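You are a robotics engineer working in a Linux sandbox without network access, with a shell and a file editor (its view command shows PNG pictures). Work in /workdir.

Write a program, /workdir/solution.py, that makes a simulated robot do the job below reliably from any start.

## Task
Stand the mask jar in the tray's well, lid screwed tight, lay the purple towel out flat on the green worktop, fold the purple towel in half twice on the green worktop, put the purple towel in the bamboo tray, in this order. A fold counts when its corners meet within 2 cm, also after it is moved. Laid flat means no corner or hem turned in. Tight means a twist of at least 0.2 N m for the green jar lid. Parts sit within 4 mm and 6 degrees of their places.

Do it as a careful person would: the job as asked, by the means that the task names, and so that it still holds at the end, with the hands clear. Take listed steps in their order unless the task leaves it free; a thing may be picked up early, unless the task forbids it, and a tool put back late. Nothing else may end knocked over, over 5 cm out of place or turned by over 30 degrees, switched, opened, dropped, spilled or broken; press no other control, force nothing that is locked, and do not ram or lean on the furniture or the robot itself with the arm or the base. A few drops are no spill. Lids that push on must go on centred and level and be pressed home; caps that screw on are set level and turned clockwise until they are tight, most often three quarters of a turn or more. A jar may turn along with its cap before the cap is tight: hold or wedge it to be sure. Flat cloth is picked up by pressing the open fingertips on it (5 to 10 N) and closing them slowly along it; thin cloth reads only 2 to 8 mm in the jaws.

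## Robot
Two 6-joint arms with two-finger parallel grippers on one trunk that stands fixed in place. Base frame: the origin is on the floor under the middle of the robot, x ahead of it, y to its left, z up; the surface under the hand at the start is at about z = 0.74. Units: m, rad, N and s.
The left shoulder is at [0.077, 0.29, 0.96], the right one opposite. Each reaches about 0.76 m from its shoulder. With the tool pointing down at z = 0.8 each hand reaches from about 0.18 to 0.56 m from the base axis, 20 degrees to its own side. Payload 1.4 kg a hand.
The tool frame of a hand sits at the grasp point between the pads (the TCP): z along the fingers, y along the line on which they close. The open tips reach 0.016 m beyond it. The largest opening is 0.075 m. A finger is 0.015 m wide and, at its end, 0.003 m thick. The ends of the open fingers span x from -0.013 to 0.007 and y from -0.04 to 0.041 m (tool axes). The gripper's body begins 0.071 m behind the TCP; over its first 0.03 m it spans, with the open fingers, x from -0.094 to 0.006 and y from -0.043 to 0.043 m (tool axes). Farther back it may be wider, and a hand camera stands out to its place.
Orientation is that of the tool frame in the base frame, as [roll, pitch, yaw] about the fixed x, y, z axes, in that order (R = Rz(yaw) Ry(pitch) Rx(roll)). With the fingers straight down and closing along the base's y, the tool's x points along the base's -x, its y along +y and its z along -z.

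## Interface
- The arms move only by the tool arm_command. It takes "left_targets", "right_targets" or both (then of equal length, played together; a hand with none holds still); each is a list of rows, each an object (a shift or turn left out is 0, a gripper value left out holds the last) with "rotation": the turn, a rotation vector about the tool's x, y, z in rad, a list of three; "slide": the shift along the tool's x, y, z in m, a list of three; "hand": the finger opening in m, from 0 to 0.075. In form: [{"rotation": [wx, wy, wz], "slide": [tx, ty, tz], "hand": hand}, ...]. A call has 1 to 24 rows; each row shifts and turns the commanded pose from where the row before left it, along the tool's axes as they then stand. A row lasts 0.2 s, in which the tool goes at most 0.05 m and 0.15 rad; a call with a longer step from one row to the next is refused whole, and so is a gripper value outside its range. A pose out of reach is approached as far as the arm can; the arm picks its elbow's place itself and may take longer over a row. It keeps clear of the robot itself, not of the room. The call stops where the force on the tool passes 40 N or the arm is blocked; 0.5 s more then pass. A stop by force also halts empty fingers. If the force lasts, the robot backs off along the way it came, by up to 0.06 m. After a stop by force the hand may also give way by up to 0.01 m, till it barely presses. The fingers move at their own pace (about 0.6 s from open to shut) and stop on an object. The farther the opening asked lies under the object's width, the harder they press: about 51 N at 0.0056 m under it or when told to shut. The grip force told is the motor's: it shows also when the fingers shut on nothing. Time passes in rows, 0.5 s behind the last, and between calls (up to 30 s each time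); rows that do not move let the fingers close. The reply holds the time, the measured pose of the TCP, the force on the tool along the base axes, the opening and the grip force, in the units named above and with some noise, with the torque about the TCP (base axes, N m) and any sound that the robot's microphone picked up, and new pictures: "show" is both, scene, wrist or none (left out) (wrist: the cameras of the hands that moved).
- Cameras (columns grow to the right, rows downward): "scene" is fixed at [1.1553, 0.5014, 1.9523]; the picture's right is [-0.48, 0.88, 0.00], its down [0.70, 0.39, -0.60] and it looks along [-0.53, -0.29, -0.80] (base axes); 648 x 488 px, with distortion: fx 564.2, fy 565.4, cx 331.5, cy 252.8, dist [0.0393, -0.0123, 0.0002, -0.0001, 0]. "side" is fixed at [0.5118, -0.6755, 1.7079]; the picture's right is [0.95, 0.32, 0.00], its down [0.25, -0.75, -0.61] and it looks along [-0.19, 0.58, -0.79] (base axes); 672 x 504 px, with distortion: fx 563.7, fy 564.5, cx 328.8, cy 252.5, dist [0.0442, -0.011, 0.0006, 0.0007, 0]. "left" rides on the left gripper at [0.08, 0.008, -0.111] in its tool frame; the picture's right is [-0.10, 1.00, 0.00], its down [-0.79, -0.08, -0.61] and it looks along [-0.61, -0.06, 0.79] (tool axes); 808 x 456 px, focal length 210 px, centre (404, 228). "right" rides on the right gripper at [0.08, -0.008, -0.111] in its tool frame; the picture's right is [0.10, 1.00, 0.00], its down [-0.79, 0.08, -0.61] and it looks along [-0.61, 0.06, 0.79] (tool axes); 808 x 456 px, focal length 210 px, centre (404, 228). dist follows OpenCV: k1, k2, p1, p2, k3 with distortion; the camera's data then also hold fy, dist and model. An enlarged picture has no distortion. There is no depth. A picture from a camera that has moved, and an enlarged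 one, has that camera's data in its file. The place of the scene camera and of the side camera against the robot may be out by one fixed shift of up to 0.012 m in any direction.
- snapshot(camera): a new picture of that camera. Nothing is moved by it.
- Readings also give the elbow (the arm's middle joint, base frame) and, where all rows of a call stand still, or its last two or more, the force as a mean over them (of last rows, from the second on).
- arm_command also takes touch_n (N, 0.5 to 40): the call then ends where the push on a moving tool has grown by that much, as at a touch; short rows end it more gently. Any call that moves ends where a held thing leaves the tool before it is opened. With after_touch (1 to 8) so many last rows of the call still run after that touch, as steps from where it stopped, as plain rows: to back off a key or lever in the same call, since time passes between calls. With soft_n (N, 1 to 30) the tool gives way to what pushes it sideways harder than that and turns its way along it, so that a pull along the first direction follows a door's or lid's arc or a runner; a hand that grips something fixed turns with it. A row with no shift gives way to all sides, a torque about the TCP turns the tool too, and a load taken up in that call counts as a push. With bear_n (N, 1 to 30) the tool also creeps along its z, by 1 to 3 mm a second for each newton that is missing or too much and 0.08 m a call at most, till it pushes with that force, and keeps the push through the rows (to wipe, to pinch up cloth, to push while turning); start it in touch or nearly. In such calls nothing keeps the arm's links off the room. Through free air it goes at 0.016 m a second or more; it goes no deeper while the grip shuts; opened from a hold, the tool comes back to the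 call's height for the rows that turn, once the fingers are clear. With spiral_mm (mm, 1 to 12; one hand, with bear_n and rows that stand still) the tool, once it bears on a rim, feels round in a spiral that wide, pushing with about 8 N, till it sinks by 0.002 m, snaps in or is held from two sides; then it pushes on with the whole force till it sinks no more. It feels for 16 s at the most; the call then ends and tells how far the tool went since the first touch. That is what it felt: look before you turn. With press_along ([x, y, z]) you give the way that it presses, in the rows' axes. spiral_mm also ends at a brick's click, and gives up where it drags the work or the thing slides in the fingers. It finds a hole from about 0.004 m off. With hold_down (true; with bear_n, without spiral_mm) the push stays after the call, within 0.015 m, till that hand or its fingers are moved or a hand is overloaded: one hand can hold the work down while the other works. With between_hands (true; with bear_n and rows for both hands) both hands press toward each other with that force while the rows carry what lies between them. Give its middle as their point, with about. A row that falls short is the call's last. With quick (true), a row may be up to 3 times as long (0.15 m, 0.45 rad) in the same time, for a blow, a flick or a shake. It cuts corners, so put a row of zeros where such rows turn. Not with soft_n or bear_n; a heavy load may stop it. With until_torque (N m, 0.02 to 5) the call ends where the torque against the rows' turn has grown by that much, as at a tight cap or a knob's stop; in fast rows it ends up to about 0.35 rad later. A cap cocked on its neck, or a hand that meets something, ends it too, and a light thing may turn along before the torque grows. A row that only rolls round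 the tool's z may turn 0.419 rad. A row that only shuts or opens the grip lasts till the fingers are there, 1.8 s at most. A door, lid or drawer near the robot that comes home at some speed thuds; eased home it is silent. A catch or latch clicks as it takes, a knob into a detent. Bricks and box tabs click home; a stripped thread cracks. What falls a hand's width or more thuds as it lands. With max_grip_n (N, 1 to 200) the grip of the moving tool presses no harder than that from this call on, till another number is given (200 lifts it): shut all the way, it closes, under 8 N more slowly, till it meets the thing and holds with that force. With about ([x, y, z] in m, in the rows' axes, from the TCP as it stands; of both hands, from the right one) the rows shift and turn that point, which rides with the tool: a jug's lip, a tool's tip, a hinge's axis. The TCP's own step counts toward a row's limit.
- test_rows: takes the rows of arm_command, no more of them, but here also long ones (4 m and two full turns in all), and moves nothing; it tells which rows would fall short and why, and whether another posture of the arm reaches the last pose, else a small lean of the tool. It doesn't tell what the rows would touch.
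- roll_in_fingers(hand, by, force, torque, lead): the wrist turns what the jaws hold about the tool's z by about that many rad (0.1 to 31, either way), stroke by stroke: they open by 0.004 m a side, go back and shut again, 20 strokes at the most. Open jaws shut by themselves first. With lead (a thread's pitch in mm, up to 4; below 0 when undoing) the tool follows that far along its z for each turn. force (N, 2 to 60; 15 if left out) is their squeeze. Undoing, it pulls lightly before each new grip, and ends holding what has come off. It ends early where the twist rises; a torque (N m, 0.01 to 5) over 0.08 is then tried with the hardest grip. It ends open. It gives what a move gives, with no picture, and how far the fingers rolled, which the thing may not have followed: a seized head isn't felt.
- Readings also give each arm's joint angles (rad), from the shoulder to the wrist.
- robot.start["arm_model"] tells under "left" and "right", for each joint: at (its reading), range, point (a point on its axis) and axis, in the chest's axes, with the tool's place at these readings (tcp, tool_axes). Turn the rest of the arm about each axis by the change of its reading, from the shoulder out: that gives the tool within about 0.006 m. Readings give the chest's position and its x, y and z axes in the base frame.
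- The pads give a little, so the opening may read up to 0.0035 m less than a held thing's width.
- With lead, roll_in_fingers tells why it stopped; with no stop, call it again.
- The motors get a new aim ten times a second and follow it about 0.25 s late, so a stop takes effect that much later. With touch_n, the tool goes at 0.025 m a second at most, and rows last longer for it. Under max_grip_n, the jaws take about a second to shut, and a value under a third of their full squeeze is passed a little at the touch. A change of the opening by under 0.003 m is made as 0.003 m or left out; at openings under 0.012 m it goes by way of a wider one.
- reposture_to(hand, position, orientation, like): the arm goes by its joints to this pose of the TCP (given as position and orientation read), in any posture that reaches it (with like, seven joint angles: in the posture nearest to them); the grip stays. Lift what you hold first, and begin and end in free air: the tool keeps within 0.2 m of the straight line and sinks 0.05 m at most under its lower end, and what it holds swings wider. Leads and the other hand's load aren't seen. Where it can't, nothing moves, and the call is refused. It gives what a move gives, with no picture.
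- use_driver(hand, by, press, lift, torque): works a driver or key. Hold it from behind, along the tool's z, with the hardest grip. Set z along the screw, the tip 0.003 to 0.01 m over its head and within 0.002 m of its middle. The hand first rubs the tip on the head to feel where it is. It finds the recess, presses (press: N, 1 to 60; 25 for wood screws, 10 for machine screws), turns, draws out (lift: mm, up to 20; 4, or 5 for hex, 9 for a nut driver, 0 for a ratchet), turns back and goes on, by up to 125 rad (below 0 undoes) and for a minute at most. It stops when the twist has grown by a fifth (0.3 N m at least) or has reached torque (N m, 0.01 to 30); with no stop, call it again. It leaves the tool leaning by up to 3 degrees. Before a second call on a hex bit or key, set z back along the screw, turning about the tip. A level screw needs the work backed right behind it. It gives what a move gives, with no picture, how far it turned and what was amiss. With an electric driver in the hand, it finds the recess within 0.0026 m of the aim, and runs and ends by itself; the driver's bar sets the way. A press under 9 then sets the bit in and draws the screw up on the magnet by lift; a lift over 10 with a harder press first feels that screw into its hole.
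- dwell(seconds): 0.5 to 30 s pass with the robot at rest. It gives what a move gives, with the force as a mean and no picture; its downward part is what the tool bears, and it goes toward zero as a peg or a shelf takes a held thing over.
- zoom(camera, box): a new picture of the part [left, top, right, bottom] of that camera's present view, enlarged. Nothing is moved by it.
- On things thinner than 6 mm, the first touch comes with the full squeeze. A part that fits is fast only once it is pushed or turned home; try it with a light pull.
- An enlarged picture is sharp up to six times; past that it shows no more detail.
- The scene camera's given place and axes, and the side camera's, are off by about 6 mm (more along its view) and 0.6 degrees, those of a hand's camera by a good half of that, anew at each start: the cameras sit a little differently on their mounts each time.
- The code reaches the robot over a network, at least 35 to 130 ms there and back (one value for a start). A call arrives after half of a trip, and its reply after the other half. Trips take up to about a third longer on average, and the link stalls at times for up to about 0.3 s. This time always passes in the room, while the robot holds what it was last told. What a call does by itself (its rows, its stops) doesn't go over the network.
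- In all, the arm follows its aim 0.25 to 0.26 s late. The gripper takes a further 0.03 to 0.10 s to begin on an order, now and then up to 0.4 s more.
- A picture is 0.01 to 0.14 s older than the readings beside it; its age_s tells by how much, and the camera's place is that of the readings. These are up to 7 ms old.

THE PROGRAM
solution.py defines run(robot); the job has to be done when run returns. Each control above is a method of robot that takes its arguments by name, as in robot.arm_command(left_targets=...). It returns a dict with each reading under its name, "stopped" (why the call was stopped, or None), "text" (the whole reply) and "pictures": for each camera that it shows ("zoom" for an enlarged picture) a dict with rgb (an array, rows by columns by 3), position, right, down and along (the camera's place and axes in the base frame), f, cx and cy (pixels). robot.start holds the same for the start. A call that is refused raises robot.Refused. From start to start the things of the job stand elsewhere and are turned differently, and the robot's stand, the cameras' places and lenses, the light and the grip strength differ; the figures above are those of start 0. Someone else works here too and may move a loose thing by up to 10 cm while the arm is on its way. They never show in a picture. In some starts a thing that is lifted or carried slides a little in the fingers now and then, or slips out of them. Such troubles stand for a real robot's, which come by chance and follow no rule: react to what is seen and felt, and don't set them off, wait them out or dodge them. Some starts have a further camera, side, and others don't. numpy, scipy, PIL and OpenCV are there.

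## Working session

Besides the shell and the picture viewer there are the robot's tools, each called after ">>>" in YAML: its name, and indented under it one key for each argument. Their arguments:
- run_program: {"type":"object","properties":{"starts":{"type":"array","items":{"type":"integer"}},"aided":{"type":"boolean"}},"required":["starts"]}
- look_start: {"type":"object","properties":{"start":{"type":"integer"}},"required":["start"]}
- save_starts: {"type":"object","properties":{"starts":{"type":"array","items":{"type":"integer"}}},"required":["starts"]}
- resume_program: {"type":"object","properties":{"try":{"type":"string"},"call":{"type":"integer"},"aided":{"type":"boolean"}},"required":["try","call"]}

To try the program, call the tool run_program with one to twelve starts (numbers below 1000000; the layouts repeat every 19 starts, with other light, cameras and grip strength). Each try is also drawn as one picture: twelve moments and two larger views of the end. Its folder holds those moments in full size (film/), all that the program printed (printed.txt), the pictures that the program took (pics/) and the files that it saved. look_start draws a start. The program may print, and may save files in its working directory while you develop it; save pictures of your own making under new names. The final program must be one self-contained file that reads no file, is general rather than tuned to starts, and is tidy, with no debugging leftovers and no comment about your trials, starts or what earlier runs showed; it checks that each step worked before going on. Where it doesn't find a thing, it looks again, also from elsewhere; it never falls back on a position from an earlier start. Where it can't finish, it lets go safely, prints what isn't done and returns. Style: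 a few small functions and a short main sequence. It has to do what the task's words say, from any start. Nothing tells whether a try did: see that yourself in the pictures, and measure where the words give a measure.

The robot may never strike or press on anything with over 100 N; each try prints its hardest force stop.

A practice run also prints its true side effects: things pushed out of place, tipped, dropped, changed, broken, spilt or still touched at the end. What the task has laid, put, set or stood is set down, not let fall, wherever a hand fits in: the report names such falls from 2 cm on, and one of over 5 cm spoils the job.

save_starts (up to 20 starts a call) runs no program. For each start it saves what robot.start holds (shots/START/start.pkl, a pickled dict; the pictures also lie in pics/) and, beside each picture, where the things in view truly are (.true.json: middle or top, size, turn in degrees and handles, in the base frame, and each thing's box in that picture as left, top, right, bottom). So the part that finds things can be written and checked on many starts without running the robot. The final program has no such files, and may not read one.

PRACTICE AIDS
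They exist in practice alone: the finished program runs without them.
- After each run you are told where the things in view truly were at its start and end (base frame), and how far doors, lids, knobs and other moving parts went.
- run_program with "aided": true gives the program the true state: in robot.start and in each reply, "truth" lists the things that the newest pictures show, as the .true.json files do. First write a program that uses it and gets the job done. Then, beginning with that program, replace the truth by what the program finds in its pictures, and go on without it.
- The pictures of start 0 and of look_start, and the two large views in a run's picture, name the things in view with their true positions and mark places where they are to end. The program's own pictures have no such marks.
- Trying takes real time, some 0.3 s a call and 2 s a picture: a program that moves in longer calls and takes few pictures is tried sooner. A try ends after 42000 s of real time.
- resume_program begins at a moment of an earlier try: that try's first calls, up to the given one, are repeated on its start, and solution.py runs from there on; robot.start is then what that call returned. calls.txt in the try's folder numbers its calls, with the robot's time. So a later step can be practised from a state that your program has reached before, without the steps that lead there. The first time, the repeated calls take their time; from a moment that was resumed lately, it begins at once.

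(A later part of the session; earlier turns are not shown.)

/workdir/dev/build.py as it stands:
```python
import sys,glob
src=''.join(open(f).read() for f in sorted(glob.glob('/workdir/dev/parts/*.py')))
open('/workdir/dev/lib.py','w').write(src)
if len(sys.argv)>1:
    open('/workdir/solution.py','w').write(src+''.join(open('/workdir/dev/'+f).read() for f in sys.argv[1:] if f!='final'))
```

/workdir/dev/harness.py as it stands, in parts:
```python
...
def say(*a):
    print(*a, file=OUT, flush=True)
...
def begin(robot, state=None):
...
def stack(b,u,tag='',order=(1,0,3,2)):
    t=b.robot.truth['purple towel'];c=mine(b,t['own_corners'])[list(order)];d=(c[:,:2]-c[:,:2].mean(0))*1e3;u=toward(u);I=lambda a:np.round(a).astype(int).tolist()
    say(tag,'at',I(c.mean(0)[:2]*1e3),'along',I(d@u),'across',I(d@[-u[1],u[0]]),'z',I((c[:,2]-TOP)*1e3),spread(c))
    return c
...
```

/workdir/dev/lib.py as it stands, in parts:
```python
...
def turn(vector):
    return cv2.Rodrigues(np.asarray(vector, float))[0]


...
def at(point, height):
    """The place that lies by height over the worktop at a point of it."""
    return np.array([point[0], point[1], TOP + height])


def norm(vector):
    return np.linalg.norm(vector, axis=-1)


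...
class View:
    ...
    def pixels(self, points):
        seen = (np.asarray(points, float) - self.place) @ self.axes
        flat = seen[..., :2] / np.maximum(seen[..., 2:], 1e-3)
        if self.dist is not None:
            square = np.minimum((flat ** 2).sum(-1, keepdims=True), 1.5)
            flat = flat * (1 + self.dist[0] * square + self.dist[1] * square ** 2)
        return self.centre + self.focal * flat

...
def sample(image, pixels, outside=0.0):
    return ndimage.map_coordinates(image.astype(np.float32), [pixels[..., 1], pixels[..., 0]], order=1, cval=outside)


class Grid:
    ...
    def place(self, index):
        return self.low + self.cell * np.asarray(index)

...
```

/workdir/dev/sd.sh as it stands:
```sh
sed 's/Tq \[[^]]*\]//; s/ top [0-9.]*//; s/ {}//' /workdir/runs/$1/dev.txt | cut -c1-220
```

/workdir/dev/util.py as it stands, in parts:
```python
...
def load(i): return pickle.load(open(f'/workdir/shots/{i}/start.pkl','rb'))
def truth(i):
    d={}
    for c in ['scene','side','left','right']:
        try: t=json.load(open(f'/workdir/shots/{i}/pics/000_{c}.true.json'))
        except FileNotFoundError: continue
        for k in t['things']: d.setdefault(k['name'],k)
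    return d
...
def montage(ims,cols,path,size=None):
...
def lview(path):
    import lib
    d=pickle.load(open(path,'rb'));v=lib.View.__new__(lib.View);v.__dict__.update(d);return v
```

```bash
cd /workdir/dev; cat harness.py
```

```text
import pickle, os, time
np.set_printoptions(suppress=True, precision=1, linewidth=200)
OUT = open('dev.txt', 'w')
def say(*a):
    print(*a, file=OUT, flush=True)
class Counting:
    def __init__(s, r): s.r = r; s.n = 0; s.truth = {}; s.note(r.start)
    def note(s, reply):
        for t in reply.get('truth') or []: s.truth[t['name']] = t
    def __getattr__(s, k):
        f = getattr(s.r, k)
        if k in ('start', 'Refused'): return f
        def g(**kw):
            s.n += 1; reply = f(**kw); s.note(reply)
            odd = [l[:300] for l in reply['text'].split('\n') if not l.startswith(('left_', 'right_', 'chest', 't:', 'left joints allow', 'right joints allow', 'stops so far', 'picture'))]
            if odd and k not in ('snapshot', 'zoom', 'test_rows'): say('  !', s.n, k, odd)
            return reply
        return g
def save_state(b, **extra):
    st = dict(arms=[{k: v for k, v in a.__dict__.items() if k != 'reply'} for a in b.arms], top=b.worktop.numbers, n=b.robot.n, truth=b.robot.truth,
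              extra={**getattr(b, 'extra', {}), **extra}, model=b.start0)
    b.extra = st['extra']
    pickle.dump(st, open(f'state_{b.robot.n}.pkl', 'wb')); say('STATE saved at call', b.robot.n)
def begin(robot, state=None):
    r = Counting(robot)
    if state is None:
        b = Body(r); b.start0 = {k: v for k, v in robot.start.items() if k != 'pictures'}; b.views = survey(b)
        T = r.truth; c = T.get('green worktop', {}).get('top'); w = b.worktop
        b.extra = {}
        if c:
            mid = np.array([w.far - .305 - .003, (w.left + w.right) / 2 + .001]); b.extra['gauge'] = (np.array(c[:2]), mid, w.numbers[0])
        save_state(b); return b
    st = pickle.load(open(state, 'rb')); b = Body.__new__(Body); b.robot = r; r.n = st['n']; r.truth = {**st['truth'], **r.truth}
    b.left, b.right = b.arms = Arm.__new__(Arm), Arm.__new__(Arm)
    for a, d in zip(b.arms, st['arms']): a.__dict__.update(d)
    b.worktop = Worktop(st['top']); b.extra = st['extra']; b.start0 = st['model']; b.reply = robot.start
    if 'left_position' in robot.start: b.take(robot.start)
    return b
def mine(b, p):
    c, mid, yaw = b.extra['gauge']; p = np.array(p, float); out = p.copy()
    out[..., :2] = (p[..., :2] - c + mid) @ turn([0, 0, yaw])[:2, :2].T; return out
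def true_of(b, name, key='centre'): return mine(b, b.robot.truth[name][key])
def keep(name, v):
    d = dict(rgb=v.rgb, focal=v.focal, centre=v.centre, dist=v.dist, place=v.place, axes=v.axes, colour=v.colour, arm=v.arm.side if v.arm else None)
    pickle.dump(d, open(name + '.view', 'wb'))
def tell(b, arm, tag=''):
    r = b.reply; s = arm.side
    say(b.robot.n, tag, 't', r['t'], 'p', (arm.pose[0] - TOP * UP) * 1e3, 'F', r.get(s + '_mean force', r[s + '_wrist_force']), 'Tq', r[s + '_wrist_torque'], 'gap', r[s + '_finger_gap'], r[s + '_grip_force'], 'miss', (arm.measured[0] - arm.aim[0]) * 1e3)
def box(c,r,h): return np.array([[c[0]+i*r,c[1]+j*r,TOP+k*h] for i in(-1,1) for j in(-1,1) for k in(0,1)])
def towel(b,tag=''):
    t=b.robot.truth['purple towel'];c=mine(b,t['own_corners'])
    say('   towel',tag,((c-TOP*UP)*1e3).round().astype(int).tolist(),'top',round(t['top_z']-TOP,3),'open',t['lies_open'],'sides',norm(c-np.roll(c,-1,0))*1e3,{k:v for k,v in t.items() if k not in('name','centre','corners','top_z','own_corners','lies_open','box')})
    return c
def shot(b,name,cam='scene'):
    r=b.robot.snapshot(camera=cam);cv2.imwrite(name+'.png',r['pictures'][cam]['rgb'][...,::-1])
def pinch0(b,spots,opening=.04,depth=.004,rows=5):
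    b.move({a:[(at(p,.06),F)] for a,(p,F) in spots.items()},hand=opening,rest=0)
    b.move({a:[(at(p,.03),F),(at(p,depth),F)] for a,(p,F) in spots.items()},rest=2,step=.015)
    for a in spots: tell(b,a,'pressed')
    b.send({a:[{'hand':h} for h in np.linspace(opening,0,rows+1)[1:].tolist()]+[{}] for a in spots},show='wrist')
    for a in spots: tell(b,a,'shut')
def depth(a,p,force): return force*norm(np.array(p[:2])-a.points[1][:2])**2/60
def pinch1(b,spots,opening=.05,force=8,layers=1,grip=30,above=.06):
    h=.018+.003*layers
    b.move({a:[(at(p,above),F)] for a,(p,F) in spots.items()},hand=opening,rest=0)
    b.move({a:[(at(p,h+.012),F),(at(p,h-depth(a,p,force)),F)] for a,(p,F) in spots.items()},rest=1,step=.015)
    for a in spots: tell(b,a,'pressed')
    b.send({a:[{'hand':0},{}] for a in spots},max_grip_n=grip)
    for a in spots: tell(b,a,'shut')
def fold1(b,c):
    L,R=b.arms;far={R:c[1,:2],L:c[2,:2]}
    P={a:far[a]+[-.033,-a.sign*.014] for a in b.arms}
    F=lambda a:facing(-a.sign*np.pi/2)
    pinch1(b,{a:(P[a],F(a)) for a in b.arms},opening=.045)
    yc=(P[L][1]+P[R][1])/2
    def both(*path,**k): return b.move({a:[(at([x if x else P[a][0],yc+a.sign*.208 if x else P[a][1]],h),F(a)) for x,h in path] for a in b.arms},**k)
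    both((0,.04),(.48,.2),(.52,.31),step=.03,rest=2)
    both((.44,.26),(.31,.13),step=.03,rest=1);shot(b,'f1a');c=towel(b)
    free={R:c[0,:2],L:c[3,:2]}
    def fin(*path,**k): return b.move({a:[(at(free[a]+[dx,-a.sign*.011],h),F(a)) for dx,h in path] for a in b.arms},**k)
    fin((-.11,.105),(-.065,.06),(-.048,.035),(-.048,.012),step=.02);shot(b,'f1b');towel(b);tell(b,L);tell(b,R)
    fin((-.014,.012),step=.006,hand=(.004,.07));tell(b,L);tell(b,R)
    fin((-.014,.06),(-.06,.16));shot(b,'f1c');return towel(b,'FOLD1')
def spread(c): return "spread %.0f"%(max(norm(c[i,:2]-c[j,:2]) for i in range(4) for j in range(i))*1e3)
def purple(v): return norm(v.tint-[-.54,-.78])<.35
def rect_of(b,views,h=.008):
    g=Grid();m=largest(g.share(views,lambda v:purple(v)&(v.beside_hand()>0),h)[0]>.3)
    r=cv2.minAreaRect((g.points[m]*1e3).astype(np.float32));p=cv2.boxPoints(r)/1e3
    say('rect',(p*1e3).round().tolist());return p
def scoop_pose(arm,point,way,tilt,h,opening=OPEN,flip=1):
    F=facing(heading(way)-flip*np.pi/2,0,flip*tilt)
    low=-np.sign(F[2,1])
    return at(point,h)-F@[0,low*(opening/2+.003),TIP],F
def crease_pose(pin,way,gap,tilt,h,flip=1):
    F=facing(heading(way)-flip*np.pi/2,0,flip*tilt)
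    return at(pin,h)-F@[0,flip*(gap/2+.0015),TIP],F
def crease_grip(b,arm,e,way,D=.05,t0=.15,t1=.15,force=7,flip=1,n=14):
    pin=e+D*way;h=.012-depth(arm,pin,force)
    b.go(arm,crease_pose(pin,way,OPEN,t0,.07,flip),hand=OPEN,rest=0)
    b.go(arm,crease_pose(pin,way,OPEN,t0,.035,flip),crease_pose(pin,way,OPEN,t0,h,flip),step=.012);tell(b,arm,'pressed')
    gaps=np.linspace(OPEN,.018,n+1)[1:]
    rows,arm.aim=arm.rows_to([crease_pose(pin,way,g,t,h,flip) for g,t in zip(gaps,np.linspace(t0,t1,n+1)[1:])])
    for r,g in zip(rows,gaps): r['hand']=float(g)
    b.send({arm:rows});tell(b,arm,'narrow')
    b.send({arm:[{'hand':0},{}]},max_grip_n=30);tell(b,arm,'shut')
def pattern(b,u,tag=''):
    t=b.robot.truth['purple towel'];c=mine(b,t['own_corners']);d=(c[:,:2]-c[:,:2].mean(0))*1e3;u=toward(u)
    say('   ',tag,'at',(c.mean(0)[:2]*1e3).round(),'along',(d@u).round(),'across',(d@[-u[1],u[0]]).round(),'z',((c[:,2]-TOP)*1e3).round(),spread(c),'top',round(t['top_z']-TOP,3))
    return c
def stack(b,u,tag='',order=(1,0,3,2)):
    t=b.robot.truth['purple towel'];c=mine(b,t['own_corners'])[list(order)];d=(c[:,:2]-c[:,:2].mean(0))*1e3;u=toward(u);I=lambda a:np.round(a).astype(int).tolist()
    say(tag,'at',I(c.mean(0)[:2]*1e3),'along',I(d@u),'across',I(d@[-u[1],u[0]]),'z',I((c[:,2]-TOP)*1e3),spread(c))
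    return c
def rpy(arm):
    F=arm.pose[1];z=F[:,2];return np.round([np.arcsin(z[0]),np.arcsin(z[1]),heading(-F[:,0])],2).tolist()
def flip2(b,D=.05,w=.03,s=.03,tilt=0.,pitch=.15,rim=-.253,pics=True):
    L,R=b.arms;c=towel(b)
    b.go(L,(at([.3,.33],.22),facing(0)))
    u=unit(c[2:,:2].mean(0)-c[:2,:2].mean(0));n=np.array([u[1],-u[0]]);A=heading(n)
    P=c[:2,:2].mean(0)-w*n+(D-.039)*u
    pinch1(b,{R:(P,facing(A,pitch,.1))},opening=.075,layers=2,force=11);towel(b)
    if pics: keep('p',look(b,R,box(R.pose[0],.05,.04)))
    def go(*path,**k): return b.go(R,*[(at(p,h),facing(A,pitch,r)) for p,h,r in path],**k)
    go((P,.04,.1),([P[0],rim+.0],.13,0),([P[0],rim-.05],.19,0),step=.025);c=towel(b)
    if pics: shot(b,'s2')
    E=c[2:,:2].mean(0);u=toward(np.pi/2);n=toward(0);A=0
    T=E-w*n
    go((T-.22*u,.17,0),(T-.15*u,.155,0),step=.025);c=towel(b);E=c[2:,:2].mean(0);T=E-w*n
    if pics: shot(b,'s3');keep('q',look(b,R))
    go((T-.09*u,.11,-tilt/2),(T-s*u,.055,-tilt),step=.02);towel(b);tell(b,R);say(rpy(R))
    if pics: shot(b,'s4');keep('r',look(b,R,box(R.pose[0],.06,.04)))
    b.send({R:[{'hand':.075},{}]});shot(b,'s5');stack(b,np.pi/2,'open',(2,3,0,1))
    go((T+(.05-s)*u,.055,-tilt),step=.015)
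    go((T+(.04-s)*u,.12,0),(T-.1*u-.03*n,.2,0));shot(b,'s6');return stack(b,np.pi/2,'FOLD2',(2,3,0,1))
def grab(b,arm,e,way,D=.055,tilt=.15,force=7):
    P=e+(D-.039)*way
    pinch1(b,{arm:(P,facing(heading(way)-np.pi/2,0,tilt))},opening=.075,layers=2.5,force=force)
    return P
def flip1(b,D=.035,w=.022,s=.02,shear=.007,goal=.45,op=.055,pics=True,hold=False):
    L,R=b.arms;c=towel(b);c=c[:,:2]
    o=np.argsort(c[:,0]);near=c[o[:2]][np.argsort(-c[o[:2],1])];fi=o[2:][np.argsort(-c[o[2:],1])]
    P={a:near[k]+[D-op/2-.0015,-a.sign*w] for k,a in enumerate(b.arms)}
    F=lambda a,r=0:facing(-a.sign*np.pi/2,0,a.sign*r)
    pinch1(b,{a:(P[a],F(a,.06)) for a in b.arms},opening=op,force=8);towel(b)
    if pics: keep('f1p',look(b,L,box(L.pose[0],.05,.04)))
    def both(f,*path,**k): return b.move({a:[(at(f[a]+[dx,0],h),F(a)) for dx,h in path] for a in b.arms},**k)
    both(P,(0,.04),step=.025,rest=0)
    G={a:np.array([goal-.2,P[a][1]]) for a in b.arms}
    both(G,(0,.11),step=.025);c=towel(b)[:,:2]
    if pics: shot(b,'f1a')
    T={a:c[fi[k]]+[0,shear-a.sign*(w+.002)] for k,a in enumerate(b.arms)}
    both(T,(-.14,.105),(-.09,.09),(-.055,.06),(-s,.045),step=.02);towel(b);tell(b,L);tell(b,R)
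    if pics: shot(b,'f1b');keep('f1q',look(b,L,box(L.pose[0],.05,.04)))
    if hold: return T
    b.send({a:[{'hand':.075},{}] for a in b.arms})
    both(T,(0,.045),(0,.1),(-.1,.18));shot(b,'f1c');return towel(b,'FOLD1')
def into_tray(b,c,A,near,yc,D=.06,w=.035,pics=True):
    L,R=b.arms;O=(2,3,0,1);u=toward(A);n=toward(A-np.pi/2)
    P=c[:,:2].mean(0)-w*n-(D-.039)*u
    pinch1(b,{R:(P,facing(A-np.pi/2,.25,-.15))},opening=.075,layers=2.5,force=12)
    def go(name,*path,**k):
        b.go(R,*[(at([x,y],h),facing(np.radians(a),0,r)) for x,y,h,a,r in path],**{'step':.02,**k})
        if name and pics: shot(b,name);stack(b,np.radians(path[-1][3]+90),name,O)
    y=yc+.065-w;a=np.degrees(A)-90
    go('',(*P,.06,a,0),(P[0]-.02,P[1]-.05,.15,0,0),(.37,-.15,.25,0,0))
    go('t2',(near+.2,y,.25,90,0),(near+.24,y,.245,90,0),rest=3)
    go('t3',(near+.24,y,.215,90,0),(near+.175,y,.18,90,0),(near+.11,y,.11,90,0),(near+.07,y,.055,90,0))
    b.send({R:[{'hand':.075},{}]});go('t4',(near+.069,y,.055,90,0))
    go('t5',(near+.035,y,.06,90,.2),(near+.01,y,.07,90,.45),step=.012);tell(b,R)
    go('',(near+.04,y,.13,90,.3),(.36,-.15,.2,0,0),step=.035);shot(b,'t6');stack(b,np.pi,'END',O)
```

```bash
cd /workdir/dev; cat exp5.py | head -80; echo ------; cat exp6.py | head -80; echo -----; ls ../runs/005_start13; python3 -c "
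from util import *
import pprint
t=truth(13)
for k,v in t.items(): print(k,{a:b for a,b in v.items() if a not in ('name','box')})
" | cut -c1-400
```

```text
def box(c,r,h): return np.array([[c[0]+i*r,c[1]+j*r,TOP+k*h] for i in(-1,1) for j in(-1,1) for k in(0,1)])
def run(robot):
    b=begin(robot,'/workdir/runs/005_start13/state_31.pkl');L,R=b.arms
    jar=true_of(b,'mask jar');lid=true_of(b,'green jar lid')
    def tr():
        T=b.robot.truth;say('      lid',T['green jar lid']['centre'],T['green jar lid']['yaw'],T['green jar lid']['tilt'],'jar',T['mask jar']['centre'],T['mask jar']['yaw'],T['mask jar']['tilt'])
    off=(lid-L.pose[0])@L.pose[1];say('lid in hand',off*1e3)
    yaw=1.3
    def tcp(h,yaw): R=facing(yaw);return at(jar,h)-R@(off*[1,1,0]),R
    b.go(L,tcp(.072,yaw),rest=2,show='wrist');tell(b,L);tr()
    p=tcp(.072,yaw);b.go(L,(2*p[0]-L.pose[0],p[1]),rest=2,show='wrist');tell(b,L);tr()
    b.send({L:[{}]*12},bear_n=8,show='wrist');tell(b,L,'bear');tr()
    for k in range(7):
        b.send({L:[{'rotation':[0,0,.1]}]*4+[{}]*2},bear_n=15,about=(off*[1,1,0]).tolist(),show='wrist');tell(b,L,'turn');tr()
    keep('a',look(b,L,box(jar,.045,.06)))
    for rep in range(2):
        b.grip([L],OPEN);tell(b,L);z=L.pose[0][2]-TOP
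        jar=true_of(b,'mask jar');off=np.zeros(3)
        b.go(L,tcp(z+.03,heading(-L.pose[1][:,0])),tcp(z+.03,0),tcp(z+.03,1.3),tcp(.056,1.3),rest=2,show='wrist');tell(b,L);tr()
        b.grip([L],0);tell(b,L)
        save_state(b)
        for k in range(7):
            b.send({L:[{'rotation':[0,0,.1]}]*4+[{}]*2},bear_n=25,show='wrist');tell(b,L,'turn');tr()
------
def run(robot):
    b=begin(robot,'/workdir/runs/005_start13/state_8.pkl');L,R=b.arms
    P=np.array([.40,.25]);F=facing()
    b.go(L,(at(P,.12),F),(at(P,.03),F),rest=2);tell(b,L,'above')
    say(b.robot.test_rows(left_targets=[{'slide':[0,0,-.01]}])['text'])
    for d in (.02,.016,.012,.008,.004,0,.004,.008,.012,.016,.02,.03):
        b.go(L,(at(P,d),F),rest=2,step=.005);tell(b,L,f'cmd {d}')
    b.send({L:[{}]*15},bear_n=12);tell(b,L,'bear');say(b.reply['text'])
    say(b.robot.test_rows(left_targets=[{'slide':[0,0,-.01]}])['text'])
    b.take(b.robot.dwell(seconds=1));tell(b,L,'dwell')
    b.send({L:[{}]*3});tell(b,L,'still')
    b.go(L,(at(P,.05),F),rest=2);tell(b,L,'cmd 50')
    j=L.solve(at(P,.05),F);pl,ax=L.chain(j)[:2]
    b.take(b.robot.reposture_to(hand='left',position=pl.tolist(),orientation=Rotation.from_matrix(ax).as_euler('xyz').tolist()));tell(b,L,'repost');L.aim=(pl,ax)
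    b.go(L,(at(P,.03),F),rest=2);tell(b,L,'cmd 30')
    b.go(L,(at(P,.01),F),rest=2,step=.005);tell(b,L,'cmd 10')
    for g in (.06,.04,.02,0):
        b.send({L:[{'hand':g},{},{}]});tell(b,L,f'g {g}')
    b.go(L,(at(P,.03),F),rest=2,show='wrist');tell(b,L,'cmd 30')
    for d in (.024,.02,.016,.012,.008):
        b.go(L,(at(P,d),F),rest=2,step=.005);tell(b,L,f'cmd {d}')
    b.go(L,(at(P,.05),F),rest=2,hand=OPEN);tell(b,L,'cmd 50')
-----
calls.txt
dev.txt
film
film.png
jar1.view
jar2.view
lid1.view
lid2.view
lid3.view
pics
printed.txt
solution.py
state_31.pkl
state_8.pkl
well1.view
well2.view
mask jar {'centre': [0.328, 0.376, 0.764], 'size': [0.054, 0.054, 0.048], 'yaw': -78.0, 'tilt': 0, 'foot_top_z': [0.74, 0.788]}
green jar lid {'centre': [0.495, 0.354, 0.747], 'size': [0.056, 0.056, 0.014], 'yaw': 57.0, 'tilt': 0, 'foot_top_z': [0.74, 0.754]}
purple towel {'centre': [0.368, 0.01, 0.766], 'corners': [[0.45, 0.109, 0.743], [0.27, 0.067, 0.743], [0.337, -0.091, 0.747], [0.461, -0.083, 0.743]], 'top_z': 0.827, 'own_corners': [[0.296, -0.061, 0.743], [0.461, -0.083, 0.743], [0.45, 0.109, 0.743], [0.284, -0.035, 0.769]], 'lies_open': 0.26}
green worktop {'top': [0.435, -0.012, 0.74], 'size': [0.915, 0.61], 'yaw': -90.0}
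tray {'top': [0.301, -0.348, 0.745], 'size': [0.18, 0.261], 'yaw': -90.0}
compact lid {'centre': [0.305, 0.57, 0.814], 'handles': [[0.272, 0.57, 0.813]], 'moves': 'turns', 'axis': [0.0, 1.0, 0.0], 'pivot': [0.338, 0.57, 0.811], 'now': -0.0, 'shut_open': [0.0, 115.0]}
blush compact {'centre': [0.305, 0.57, 0.805], 'size': [0.066, 0.063, 0.011], 'yaw': -90.0, 'tilt': 0, 'foot_top_z': [0.8, 0.811]}
tester wipe {'centre': [0.404, 0.517, 0.804], 'corners': [[0.373, 0.55, 0.803], [0.375, 0.49, 0.803], [0.435, 0.484, 0.803], [0.433, 0.544, 0.803]], 'top_z': 0.806, 'own_corners': [[0.373, 0.55, 0.803], [0.375, 0.49, 0.803], [0.435, 0.484, 0.803], [0.433, 0.544, 0.803]], 'lies_open': 1.0}
stray mascara {'centre': [0.395, 0.63, 0.86], 'size': [0.017, 0.017, 0.12], 'yaw': 0.0, 'tilt': 0, 'foot_top_z': [0.8, 0.92]}
tester brush {'centre': [0.338, 0.687, 0.808], 'size': [0.022, 0.022, 0.167], 'yaw': 86.0, 'tilt': 88, 'foot_top_z': [0.791, 0.824]}
bamboo tray {'centre': [0.337, -0.348, 0.753], 'size': [0.19, 0.344, 0.026], 'yaw': -90.0, 'tilt': 0, 'foot_top_z': [0.74, 0.766]}
glass cloth {'centre': [0.538, 0.588, 0.803], 'corners': [[0.606, 0.665, 0.803], [0.459, 0.66, 0.804], [0.467, 0.512, 0.803], [0.614, 0.517, 0.803]], 'top_z': 0.805, 'own_corners': [[0.459, 0.66, 0.804], [0.467, 0.512, 0.803], [0.614, 0.517, 0.803], [0.606, 0.665, 0.803]], 'lies_open': 1.0}
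```

```bash
cd /workdir/dev; cat exp7.py; echo; echo -----; cat exp8.py; echo ----; cat exp9.py; echo ----; cat exp10.py
```

```text
def run(robot):
    b=begin(robot,'/workdir/runs/005_start13/state_8.pkl');L,R=b.arms
    c=towel(b);m=true_of(b,'purple towel')
    b.move({L:[(at([.3,.3],.25),facing())],R:[(at(m+[.04,-.02,0],.2),facing(.3))]},rest=2)
    keep('t1',look(b,R,box(m,.13,.05)))
    # corner 1 by right, corner 2 by left
    g=[]
    for k in(1,2):
        out=unit(c[k,:2]-m[:2]);g.append(c[k,:2]-.025*out)
    yR,yL=0.7,-0.7
    b.move({R:[(at(g[0],.1),facing(yR-1.2))],L:[(at(g[1],.1),facing(yL+1.2))]},rest=2,hand=.04)
    keep('t2',look(b,R,box(c[1],.06,.02)));keep('t3',look(b,L,box(c[2],.06,.02)))
    b.move({R:[(at(g[0],.03),facing(yR-1.2)),(at(g[0],.004),facing(yR-1.2))],L:[(at(g[1],.03),facing(yL+1.2)),(at(g[1],.004),facing(yL+1.2))]},rest=2,step=.015);tell(b,R);tell(b,L)
    keep('t4',look(b,R,box(c[1],.06,.02)));keep('t5',look(b,L,box(c[2],.06,.02)))
    b.send({a:[{'hand':h} for h in(.032,.024,.016,.008,0)]+[{}] for a in b.arms});tell(b,R);tell(b,L)
    keep('t6',look(b,R,box(c[1],.06,.02)));keep('t7',look(b,L,box(c[2],.06,.02)));towel(b)
    b.move({R:[(at(g[0],.1),facing(yR-1.2))],L:[(at(g[1],.1),facing(yL+1.2))]},rest=2,show='both');tell(b,R);tell(b,L);towel(b)
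    keep('t8',look(b,R));shot(b,'s1')
    save_state(b)

-----
def run(robot):
    b=begin(robot,'/workdir/runs/008_start13/state_29.pkl');L,R=b.arms
    shot(b,'s0');c=towel(b);m=true_of(b,'purple towel')
    out=toward(-.75);g=c[1,:2]-.032*out
    pinch0(b,{R:(g,facing(-.75))},opening=.04);towel(b)
    keep('t1',look(b,R,box(c[1],.06,.02)))
    b.go(R,(at(g,.1),facing(-.75)),rest=2,show='both');tell(b,R);towel(b)
    save_state(b)
    for w,h in((.22,.2),(.24,.28),(.26,.28),(.28,.28)):
        b.move({L:[(at([.42,w/2],h),facing(.3,.3))],R:[(at([.42,-w/2],h),facing(-.3,.3))]},rest=3,show='both');tell(b,L);tell(b,R);towel(b);shot(b,f's{w}')
    keep('t2',look(b,R))
    save_state(b)
----
def run(robot):
    b=begin(robot,'/workdir/runs/005_start13/state_8.pkl');L,R=b.arms
    c=towel(b);m=true_of(b,'purple towel')
    g=[c[k,:2]-.025*unit(c[k,:2]-m[:2]) for k in(1,2)]
    b.move({R:[(at(g[0],.1),facing(-.5))],L:[(at(g[1],.1),facing(.5))]},rest=2,hand=.04);tell(b,R);tell(b,L);say(list(b.reply.keys()))
    b.move({R:[(at([.35,-.3],.2),facing())]},rest=2);tell(b,R)
    b.take(b.robot.reposture_to(hand='right',position=R.aim[0].tolist(),orientation=Rotation.from_matrix(R.aim[1]).as_euler('xyz').tolist()));tell(b,R)
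    pinch0(b,{L:(g[1],facing(.5))},depth=0,rows=2)
    b.go(L,(at(g[1],.08),facing(.5)),(at([.45,.25],.06),facing(.3)),rest=2,show='both');tell(b,L);c=towel(b);shot(b,'s1')
    g=c[1,:2]+[-.016,.034]
    pinch0(b,{R:(g,facing(0))},opening=.05,depth=0,rows=2);towel(b)
    keep('t1',look(b,R,box(c[1],.06,.02)))
    b.go(R,(at(g,.06),facing(0)),rest=2,show='both');tell(b,R);towel(b)
    save_state(b)
    for w,h in((.33,.15),(.35,.3),(.37,.3),(.39,.3)):
        b.move({L:[(at([.42,.05+w/2],h),facing(0,.3))],R:[(at([.42,.05-w/2],h),facing(0,.3))]},rest=3,show='both');tell(b,L);tell(b,R);towel(b);shot(b,f's{w}')
    keep('t2',look(b,R))
    save_state(b)
----
def run(robot):
    b=begin(robot,'/workdir/runs/010_start13/state_31.pkl');L,R=b.arms
    w=.375;yc=.05
    def both(*path,**k):
        return b.move({a:[(at([x,yc+a.sign*w/2],h),facing(0,p)) for x,h,p in path] for a in b.arms},**k)
    both((.27,.29,.1),rest=3,step=.025);shot(b,'s1');towel(b)
    both((.29,.25,.1),(.39,.17,.1),rest=1,step=.025);shot(b,'s2');towel(b)
    both((.48,.06,.1),(.52,.035,.1),rest=1,step=.025);shot(b,'s3');towel(b)
    both((.52,.012,.1),rest=1,step=.015);tell(b,L);tell(b,R)
    b.send({a:[{'hand':.05}] for a in b.arms});tell(b,L);tell(b,R);shot(b,'s4');towel(b)
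    both((.52,.1,.1),(.45,.25,.1),rest=1);shot(b,'s5');towel(b)
    keep('t2',look(b,R))
    save_state(b)
```

```bash
cd /workdir/dev; cat > v4.py <<'E'
from util import *
ims=[]
for n in ['jar1','jar2','lid1','lid2','well1','well2']:
    v=lview(f'/workdir/runs/005_start13/{n}.view');print(n,v.place.round(3),v.focal,v.rgb.shape)
    ims.append(v.rgb[::-1,::-1])
montage(ims,2,'/workdir/pics/m.png',size=(640,362))
E
python3 v4.py; ls ../runs; ls ../runs/005_start13/pics | head -20; cat exp4.py
```

```text
jar1 [0.245 0.379 0.981] [1073.8 1073.8] (456, 808, 3)
jar2 [0.148 0.379 0.98 ] [1254.3 1254.3] (456, 808, 3)
lid1 [0.432 0.301 0.912] [789.8 789.8] (456, 808, 3)
lid2 [0.43  0.301 0.925] [467.8 467.8] (456, 808, 3)
well1 [ 0.386 -0.358  0.988] [876.7 876.7] (456, 808, 3)
well2 [ 0.414 -0.358  0.938] [643.9 643.9] (456, 808, 3)
002_start3
003_start0
003_start1
003_start2
003_start9
004_start14
004_start5
005_start13
006_start13
007_start13
008_start13
009_start13
010_start13
011_start13
012_start13
013_start13
014_start13
015_start13
016_start13
017_start13
018_start13
019_start13
020_start13
021_start13
022_start13
023_start13
024_start13
025_start13
026_start13
027_start13
028_start13
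029_start13
030_start13
031_start13
032_start13
033_start13
034_start13
035_start13
036_start13
037_start13
038_start13
039_start13
040_start13
041_start13
000_left.json
000_left.png
000_right.json
000_right.png
000_scene.json
000_scene.png
000_side.json
000_side.png
001_left.json
001_left.png
001_right.json
001_right.png
002_left.json
002_left.png
002_right.json
002_right.png
003_left.json
003_left.png
003_right.json
003_right.png
def box(c,r,h): return np.array([[c[0]+i*r,c[1]+j*r,TOP+k*h] for i in(-1,1) for j in(-1,1) for k in(0,1)])
def run(robot):
    b=begin(robot);L,R=b.arms
    jar=true_of(b,'mask jar');lid=true_of(b,'green jar lid');well=true_of(b,'bamboo tray')+[.133,0,0]
    say('jar',jar*1e3,'lid',lid*1e3)
    def tr():
        T=b.robot.truth;say('      lid',T['green jar lid']['centre'],T['green jar lid']['yaw'],T['green jar lid']['tilt'],'jar',T['mask jar']['centre'],T['mask jar']['yaw'],T['mask jar']['tilt'])
    b.move({L:[(at(jar,.13),facing())],R:[(at(well,.13),facing())]},rest=2)
    keep('jar1',look(b,L,box(jar,.035,.05)));keep('well1',look(b,R,box(well,.05,.03)))
    b.move({L:[(at(jar-[.1,0,0],.06+.07),facing()),(at(jar-[.1,0,0],.04),facing())],R:[(at(well+[.03,0,0],.08),facing())]},rest=2)
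    keep('jar2',look(b,L,box(jar,.035,.05)));keep('well2',look(b,R,box(well,.05,.03)))
    b.go(L,(at(jar-[.1,0,0],.1),facing()),(at(lid,.1),facing(.8)),(at(lid,.06),facing(.8)),rest=2)
    keep('lid1',look(b,L,box(lid,.035,.02)))
    b.go(L,(at(lid,.03),facing(.8)),rest=1);tell(b,L)
    b.go(L,(at(lid,.005),facing(.8)),step=.005,touch_n=4);tell(b,L,'touch')
    b.go(L,(at(lid,.0185),facing(.8)),rest=2);tell(b,L)
    b.grip([L],0.0);tell(b,L,'grip')
    b.go(L,(at(lid,.08),facing(.8)),rest=2,show='wrist');tell(b,L);tr()
    keep('lid2',look(b,L,box(lid,.045,.09)))
    b.go(L,(at(jar,.08),facing(1.3)),rest=2,show='wrist');tell(b,L);tr()
    keep('lid3',look(b,L,box(jar,.045,.09)))
    save_state(b)
```

View /workdir/pics/m.png

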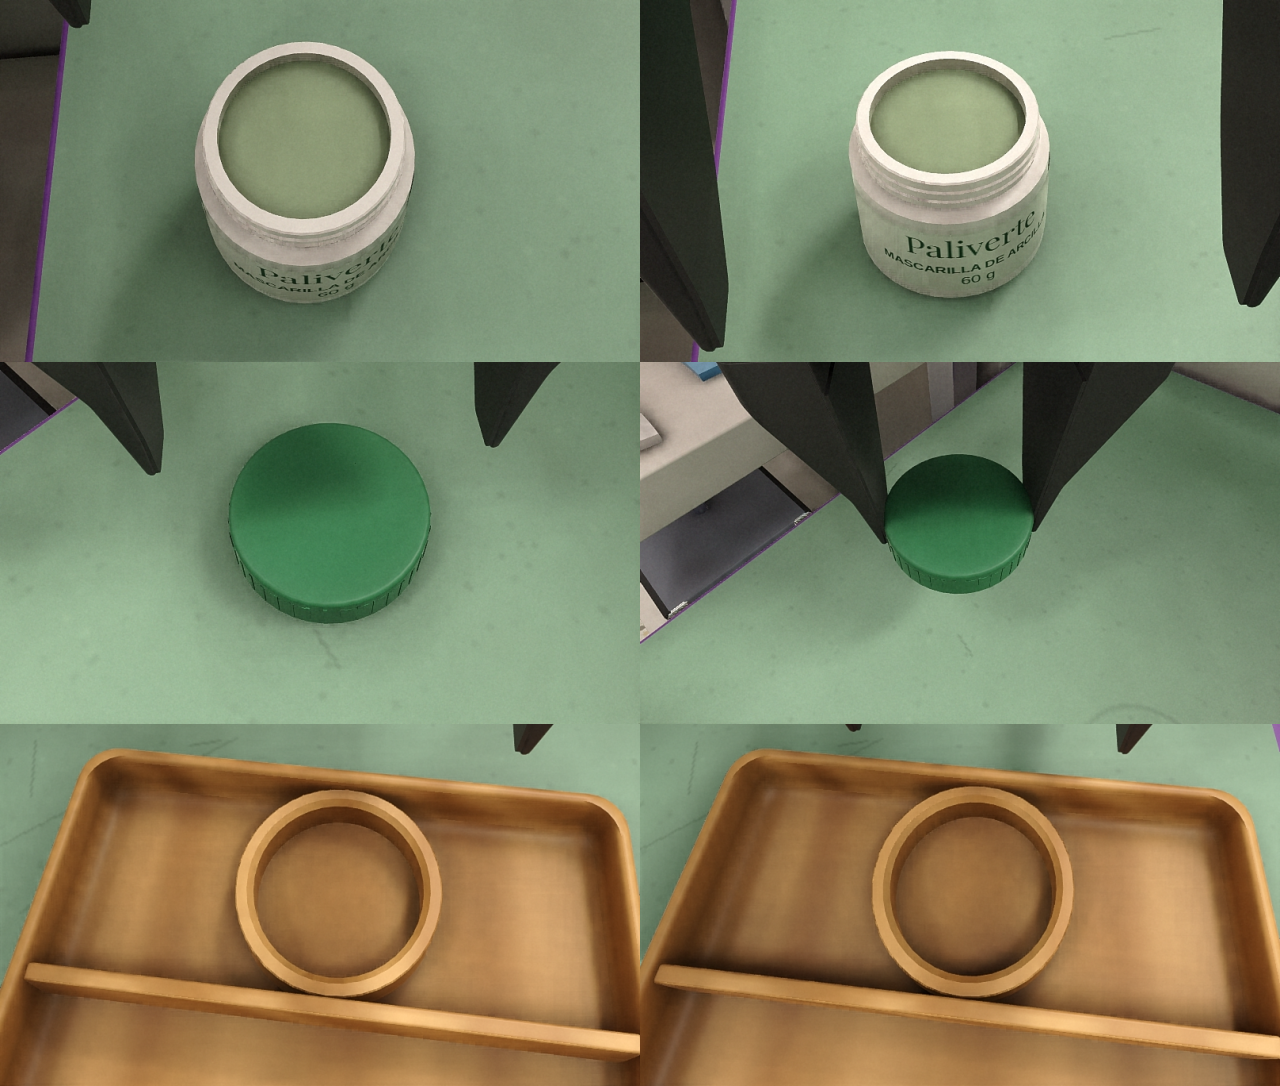

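```bash
cd /workdir/dev; python3 build.py; cat > v5.py <<'E'
from util import *
from lib import *
A=np.linspace(0,2*np.pi,90,endpoint=False);W=np.c_[np.cos(A),np.sin(A),0*A]
def edge_img(v): return np.log(cv2.GaussianBlur(v.rgb.astype(np.float32),(0,0),1.2)+20)
def score(v,I,c,r,h,d=.0005):
    p=at(c,h)+r*W
    a=v.pixels(p-d*W);b=v.pixels(p+d*W)
    D=np.stack([sample(I[...,k],a)-sample(I[...,k],b) for k in range(3)],-1)
    return np.sqrt(norm(D)).mean()
from scipy.optimize import minimize
def fit(names,c,r,h):
    vs=[lview(f'/workdir/runs/005_start13/{n}.view') for n in names];Is=[edge_img(v) for v in vs]
    best=None
    for dx in np.arange(-.008,.0081,.002):
      for dy in np.arange(-.006,.0061,.002):
        x0=np.array([c[0]+dx,c[1]+dy,r,h])
        f=lambda x:-sum(score(v,I,x[:2],x[2],x[3]) for v,I in zip(vs,Is))
        res=minimize(f,x0,method='Nelder-Mead',options=dict(initial_simplex=np.vstack([x0,x0+.001*np.eye(4)]),xatol=1e-5,fatol=1e-4))
        if abs(res.x[2]-r)<.0012 and (best is None or res.fun<best.fun): best=res
    print(names,r,h,'->',(best.x*1e3).round(1),round(best.fun,2))
    return best.x
st=pickle.load(open('/workdir/runs/005_start13/state_8.pkl','rb'));c,mid,yaw=st['extra']['gauge']
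def mine(p): return (np.array(p[:2])-c+mid)@turn([0,0,yaw])[:2,:2].T
J=mine([.328,.376]);Wl=mine([.337+.133,-.348]);print(J,Wl,mine([.495,.354]))
for r in(.0235,.02): x=fit(['jar1','jar2'],J,r,.048)
for r in(.034,.031,.029): x=fit(['well1','well2'],Wl,r,.022)
E
python3 v5.py; python3 -c "
from util import *
for i in range(19):
    t=truth(i);print(i,[ (t[k]['centre'][:2],t[k]['tilt']) if k in t else None for k in ('mask jar','green jar lid')],t['bamboo tray']['centre'][:2],t['bamboo tray']['yaw'],t['purple towel']['centre'][:2])"
```

```text
[0.3239799  0.37513991] [ 0.4650978  -0.34903254] [0.49095298 0.35293648]
['jar1', 'jar2'] 0.0235 0.048 -> [326.2 375.5  23.8  48. ] -1.42
['jar1', 'jar2'] 0.02 0.048 -> [325.9 375.5  20.5  48.4] -2.07
['well1', 'well2'] 0.034 0.022 -> [ 463.3 -350.3   33.3   22.7] -1.42
['well1', 'well2'] 0.031 0.022 -> [ 459.1 -349.2   30.1   24.4] -1.29
['well1', 'well2'] 0.029 0.022 -> [ 455.9 -348.8   28.3   36.2] -1.32
0 [([0.412, 0.37], 0), ([0.506, 0.371], 0)] [0.337, -0.348] -90.0 [0.357, 0.093]
1 [([0.62, 0.358], 0), ([0.433, 0.34], 0)] [0.487, -0.298] -90.0 [0.547, 0.082]
2 [([0.554, 0.383], 0), ([0.461, 0.219], 0)] [0.337, -0.348] -90.0 [0.354, 0.099]
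3 [([0.559, 0.282], 0), ([0.297, 0.427], 0)] [0.437, -0.298] -90.0 [0.525, 0.118]
4 [([0.332, 0.252], 0), ([0.66, 0.279], 0)] [0.437, -0.348] -90.0 [0.562, 0.068]
5 [([0.366, 0.229], 0), ([0.389, 0.393], 0)] [0.337, -0.348] -90.0 [0.415, 0.008]
6 [([0.444, 0.321], 0), ([0.365, 0.188], 0)] [0.337, -0.348] -90.0 [0.416, 0.055]
7 [([0.315, 0.23], 0), ([0.519, 0.296], 0)] [0.437, -0.348] -90.0 [0.552, 0.049]
8 [([0.354, 0.429], 0), ([0.437, 0.304], 0)] [0.387, -0.298] -90.0 [0.411, 0.114]
9 [([0.371, 0.307], 0), ([0.294, 0.088], 0)] [0.387, -0.397] -90.0 [0.428, 0.023]
10 [([0.444, 0.243], 0), ([0.353, 0.292], 0)] [0.437, -0.348] -90.0 [0.441, 0.039]
11 [([0.498, 0.17], 0), ([0.252, 0.165], 0)] [0.337, -0.397] -90.0 [0.394, 0.081]
12 [([0.484, 0.354], 0), ([0.19, 0.397], 0)] [0.337, -0.298] -90.0 [0.372, 0.141]
13 [([0.328, 0.376], 0), ([0.495, 0.354], 0)] [0.337, -0.348] -90.0 [0.368, 0.01]
14 [([0.506, 0.336], 0), ([0.432, 0.227], 0)] [0.437, -0.348] -90.0 [0.466, 0.062]
15 [([0.674, 0.35], 0), ([0.506, 0.318], 0)] [0.437, -0.298] -90.0 [0.498, 0.033]
16 [([0.365, 0.344], 0), ([0.238, 0.479], 0)] [0.337, -0.248] -90.0 [0.407, 0.213]
17 [([0.545, 0.267], 0), ([0.253, 0.324], 0)] [0.337, -0.298] -90.0 [0.439, 0.132]
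18 [([0.497, 0.258], 0), ([0.583, 0.413], 0)] [0.337, -0.298] -90.0 [0.464, 0.122]
```

```bash
cd /workdir/dev; python3 -c "
from util import *
from collections import defaultdict
D=defaultdict(list)
for i in range(19):
    t=truth(i);c=np.array(t['green worktop']['top'])
    for k,v in t.items():
        if k in('mask jar','green jar lid','purple towel','green worktop','tray','bamboo tray') : continue
        p=v.get('centre') or v.get('top');z=v.get('foot_top_z',[0,v.get('top_z',p[2])])[1]
        D[k].append([p[0]-c[0],p[1]-c[1],z-.74,max(v.get('size',[0])[:2])])
for k,v in D.items():
    v=np.array(v);print(k,len(v),'x',v[:,0].min().round(2),v[:,0].max().round(2),'y',v[:,1].min().round(2),v[:,1].max().round(2),'h',v[:,2].max().round(2),'w',v[:,3].max())
"
cat > v6.py <<'E'
from util import *
from lib import *
A=np.linspace(0,2*np.pi,40,endpoint=False);W=np.c_[np.cos(A),np.sin(A),0*A]
ims=[]
for n,c,cs in [('jar2',[.326,.3755],[(.0238,.048),(.0205,.048),(.027,.034),(.027,.001)]),('lid1',[.493,.353],[(.028,.014),(.028,0)]),('well1',[.4633,-.3503],[(.0333,.0225),(.0302,.0225),(.028,.0195),(.028,.005)]),('well2',[.4633,-.3503],[(.0333,.0225),(.0302,.0225),(.028,.0195),(.028,.005)])]:
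    v=lview(f'/workdir/runs/005_start13/{n}.view');I=cv2.resize(v.rgb,None,fx=1.5,fy=1.5)
    for k,(r,h) in enumerate(cs):
        for p in v.pixels(at(c,h)+r*W): cv2.circle(I,tuple(np.round((p+.5)*1.5-.5).astype(int)),1,[(255,0,0),(0,0,255),(255,255,0),(255,0,255)][k],-1)
    m=(v.pixels(at(c,.02))*1.5).astype(int);ims.append(I[m[1]-220:m[1]+220,m[0]-230:m[0]+230][::-1,::-1])
montage(ims,4,'/workdir/pics/m.png')
E
python3 v6.py
```

```text
Traceback (most recent call last):
  File "<string>", line 6, in <module>
    t=truth(i);c=np.array(t['green worktop']['top'])
                          ~^^^^^^^^^^^^^^^^^
KeyError: 'green worktop'
```

View /workdir/pics/m.png

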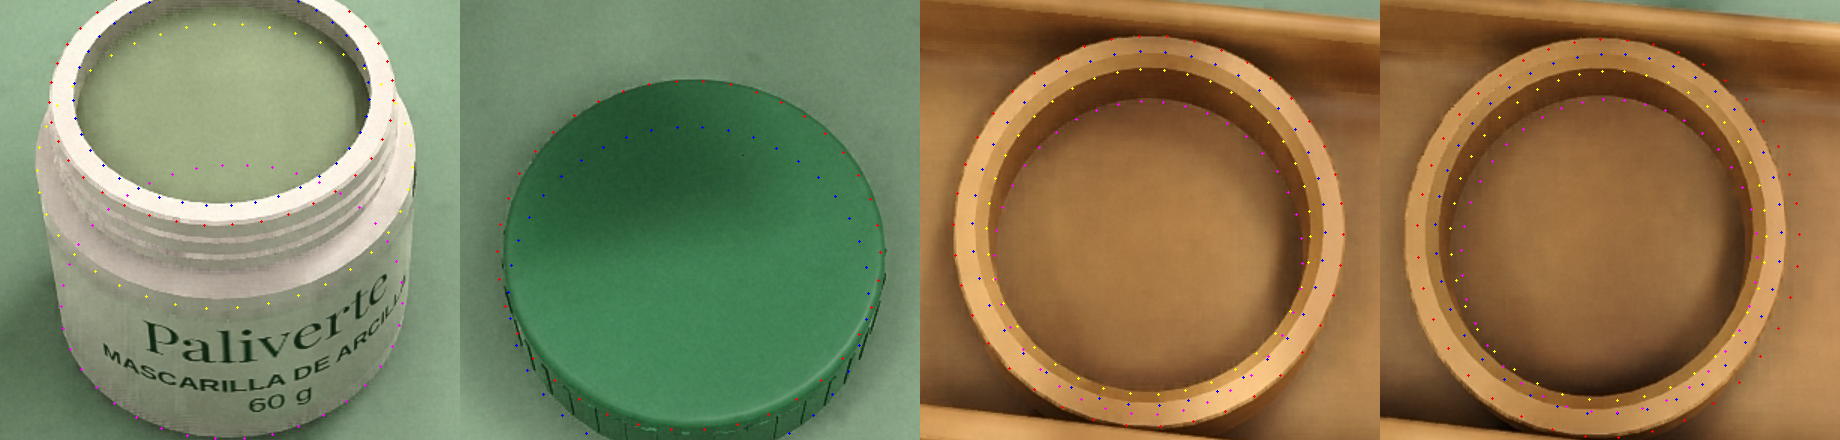

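```bash
cd /workdir/dev; python3 -c "
from util import *
from collections import defaultdict
D=defaultdict(list)
for i in range(19):
    t=truth(i);c=np.array(t['bamboo tray']['centre'])+[.098,.336,0]
    for k,v in t.items():
        if k in('mask jar','green jar lid','purple towel','green worktop','tray','bamboo tray') : continue
        p=v.get('centre') or v.get('top');z=v.get('foot_top_z',[0,v.get('top_z',p[2])])[1]
        D[k].append([p[0]-c[0],p[1]-c[1],z-.74,max(v.get('size',[0])[:2])])
for k,v in D.items():
    v=np.array(v);print(k,len(v),'x',v[:,0].min().round(2),v[:,0].max().round(2),'y',v[:,1].min().round(2),v[:,1].max().round(2),'h',v[:,2].max().round(2),'w',v[:,3].max())
"; cat ../runs/006_start13/printed.txt | tail -20; sh sd.sh 006_start13 | cut -c1-170 | tail -50 | awk 'NR%2==0' | head -24
```

```text
compact lid 16 x -0.13 -0.13 y 0.58 0.58 h 0.07 w 0.0
blush compact 15 x -0.13 -0.13 y 0.58 0.58 h 0.07 w 0.066
tester wipe 17 x -0.03 -0.03 y 0.53 0.53 h 0.07 w 0.0
stray mascara 12 x -0.04 -0.04 y 0.64 0.64 h 0.18 w 0.017
tester brush 12 x -0.1 -0.1 y 0.7 0.7 h 0.08 w 0.022
glass cloth 7 x 0.1 0.1 y 0.6 0.6 h 0.07 w 0.0
      lid [0.327, 0.377, 0.788] 40.0 0 jar [0.327, 0.377, 0.764] -78.0 0
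      lid [0.327, 0.377, 0.788] 17.0 0 jar [0.327, 0.377, 0.764] -78.0 0
      lid [0.327, 0.377, 0.788] -5.0 0 jar [0.327, 0.377, 0.764] -78.0 0
      lid [0.327, 0.376, 0.788] -29.0 0 jar [0.327, 0.377, 0.764] -78.0 0
      lid [0.327, 0.377, 0.788] -52.0 0 jar [0.327, 0.377, 0.764] -78.0 0
      lid [0.327, 0.377, 0.787] -75.0 0 jar [0.327, 0.377, 0.764] -78.0 0
46  t 67.4 p [316.7 374.4  39.8] F [-0.75, -0.48, 0.77]  gap 0.075 0.0  []
47  t 68.9 p [317.5 374.4  39.9] F [1.66, 0.47, 0.35]  gap 0.0533 60.2  []
48 turn t 70.7 p [311.3 371.8  38.3] F [-3.19, -1.08, 22.13]  gap 0.0533 59.7  []
49 turn t 72.5 p [306.9 373.   38.4] F [-1.76, -0.43, 25.48]  gap 0.0533 59.6  []
50 turn t 74.2 p [305.5 375.9  38. ] F [-2.37, 0.09, 25.94]  gap 0.0533 59.9  []
51 turn t 76.0 p [307.9 379.6  37.9] F [-0.46, -0.71, 27.15]  gap 0.0533 59.6  []
52 turn t 77.8 p [310.1 382.6  37.8] F [0.37, -2.33, 27.5]  gap 0.0533 59.7  []
53 turn t 79.6 p [314.6 385.9  37.5] F [-0.31, -2.21, 27.19]  gap 0.0533 59.0  []
54 turn t 81.4 p [319.9 386.9  37.2] F [-0.93, -3.94, 28.03]  gap 0.0533 59.5  []
55  t 82.3 p [316.6 380.4  18.3] F [-1.42, -3.14, 20.52]  gap 0.075 0.1 stopped in row 1 (left hand): the force on the tool passed its limit at 49 N (the readings are fro
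      lid [0.324, 0.383, 0.787] 125.0 0 jar [0.324, 0.383, 0.764] 125.0 0
STATE saved at call 58
      lid [0.322, 0.385, 0.787] 103.0 0 jar [0.322, 0.385, 0.764] 120.0 0
      lid [0.322, 0.385, 0.787] 80.0 0 jar [0.322, 0.385, 0.764] 119.0 0
      lid [0.322, 0.385, 0.787] 58.0 0 jar [0.322, 0.385, 0.764] 119.0 0
      lid [0.322, 0.385, 0.786] 35.0 0 jar [0.322, 0.385, 0.764] 119.0 0
      lid [0.323, 0.385, 0.786] 12.0 0 jar [0.323, 0.385, 0.764] 119.0 0
      lid [0.323, 0.386, 0.786] -11.0 0 jar [0.323, 0.386, 0.764] 117.0 0
```

```bash
cd /workdir/dev; cat > exp42.py <<'E'
def run(robot):
    t=time.time();b=begin(robot)
    pickle.dump([dict(rgb=v.rgb, focal=v.focal, centre=v.centre, dist=v.dist, place=v.place, axes=v.axes, colour=v.colour, arm=v.arm.side) for v in b.views],open('views.pkl','wb'))
    say('time',time.time()-t, b.worktop.numbers*1e3)
E
python3 build.py harness.py exp42.py; df -h /workdir | tail -1
```

```text
/dev/vda        252G  2.7G   79G   4% /
```

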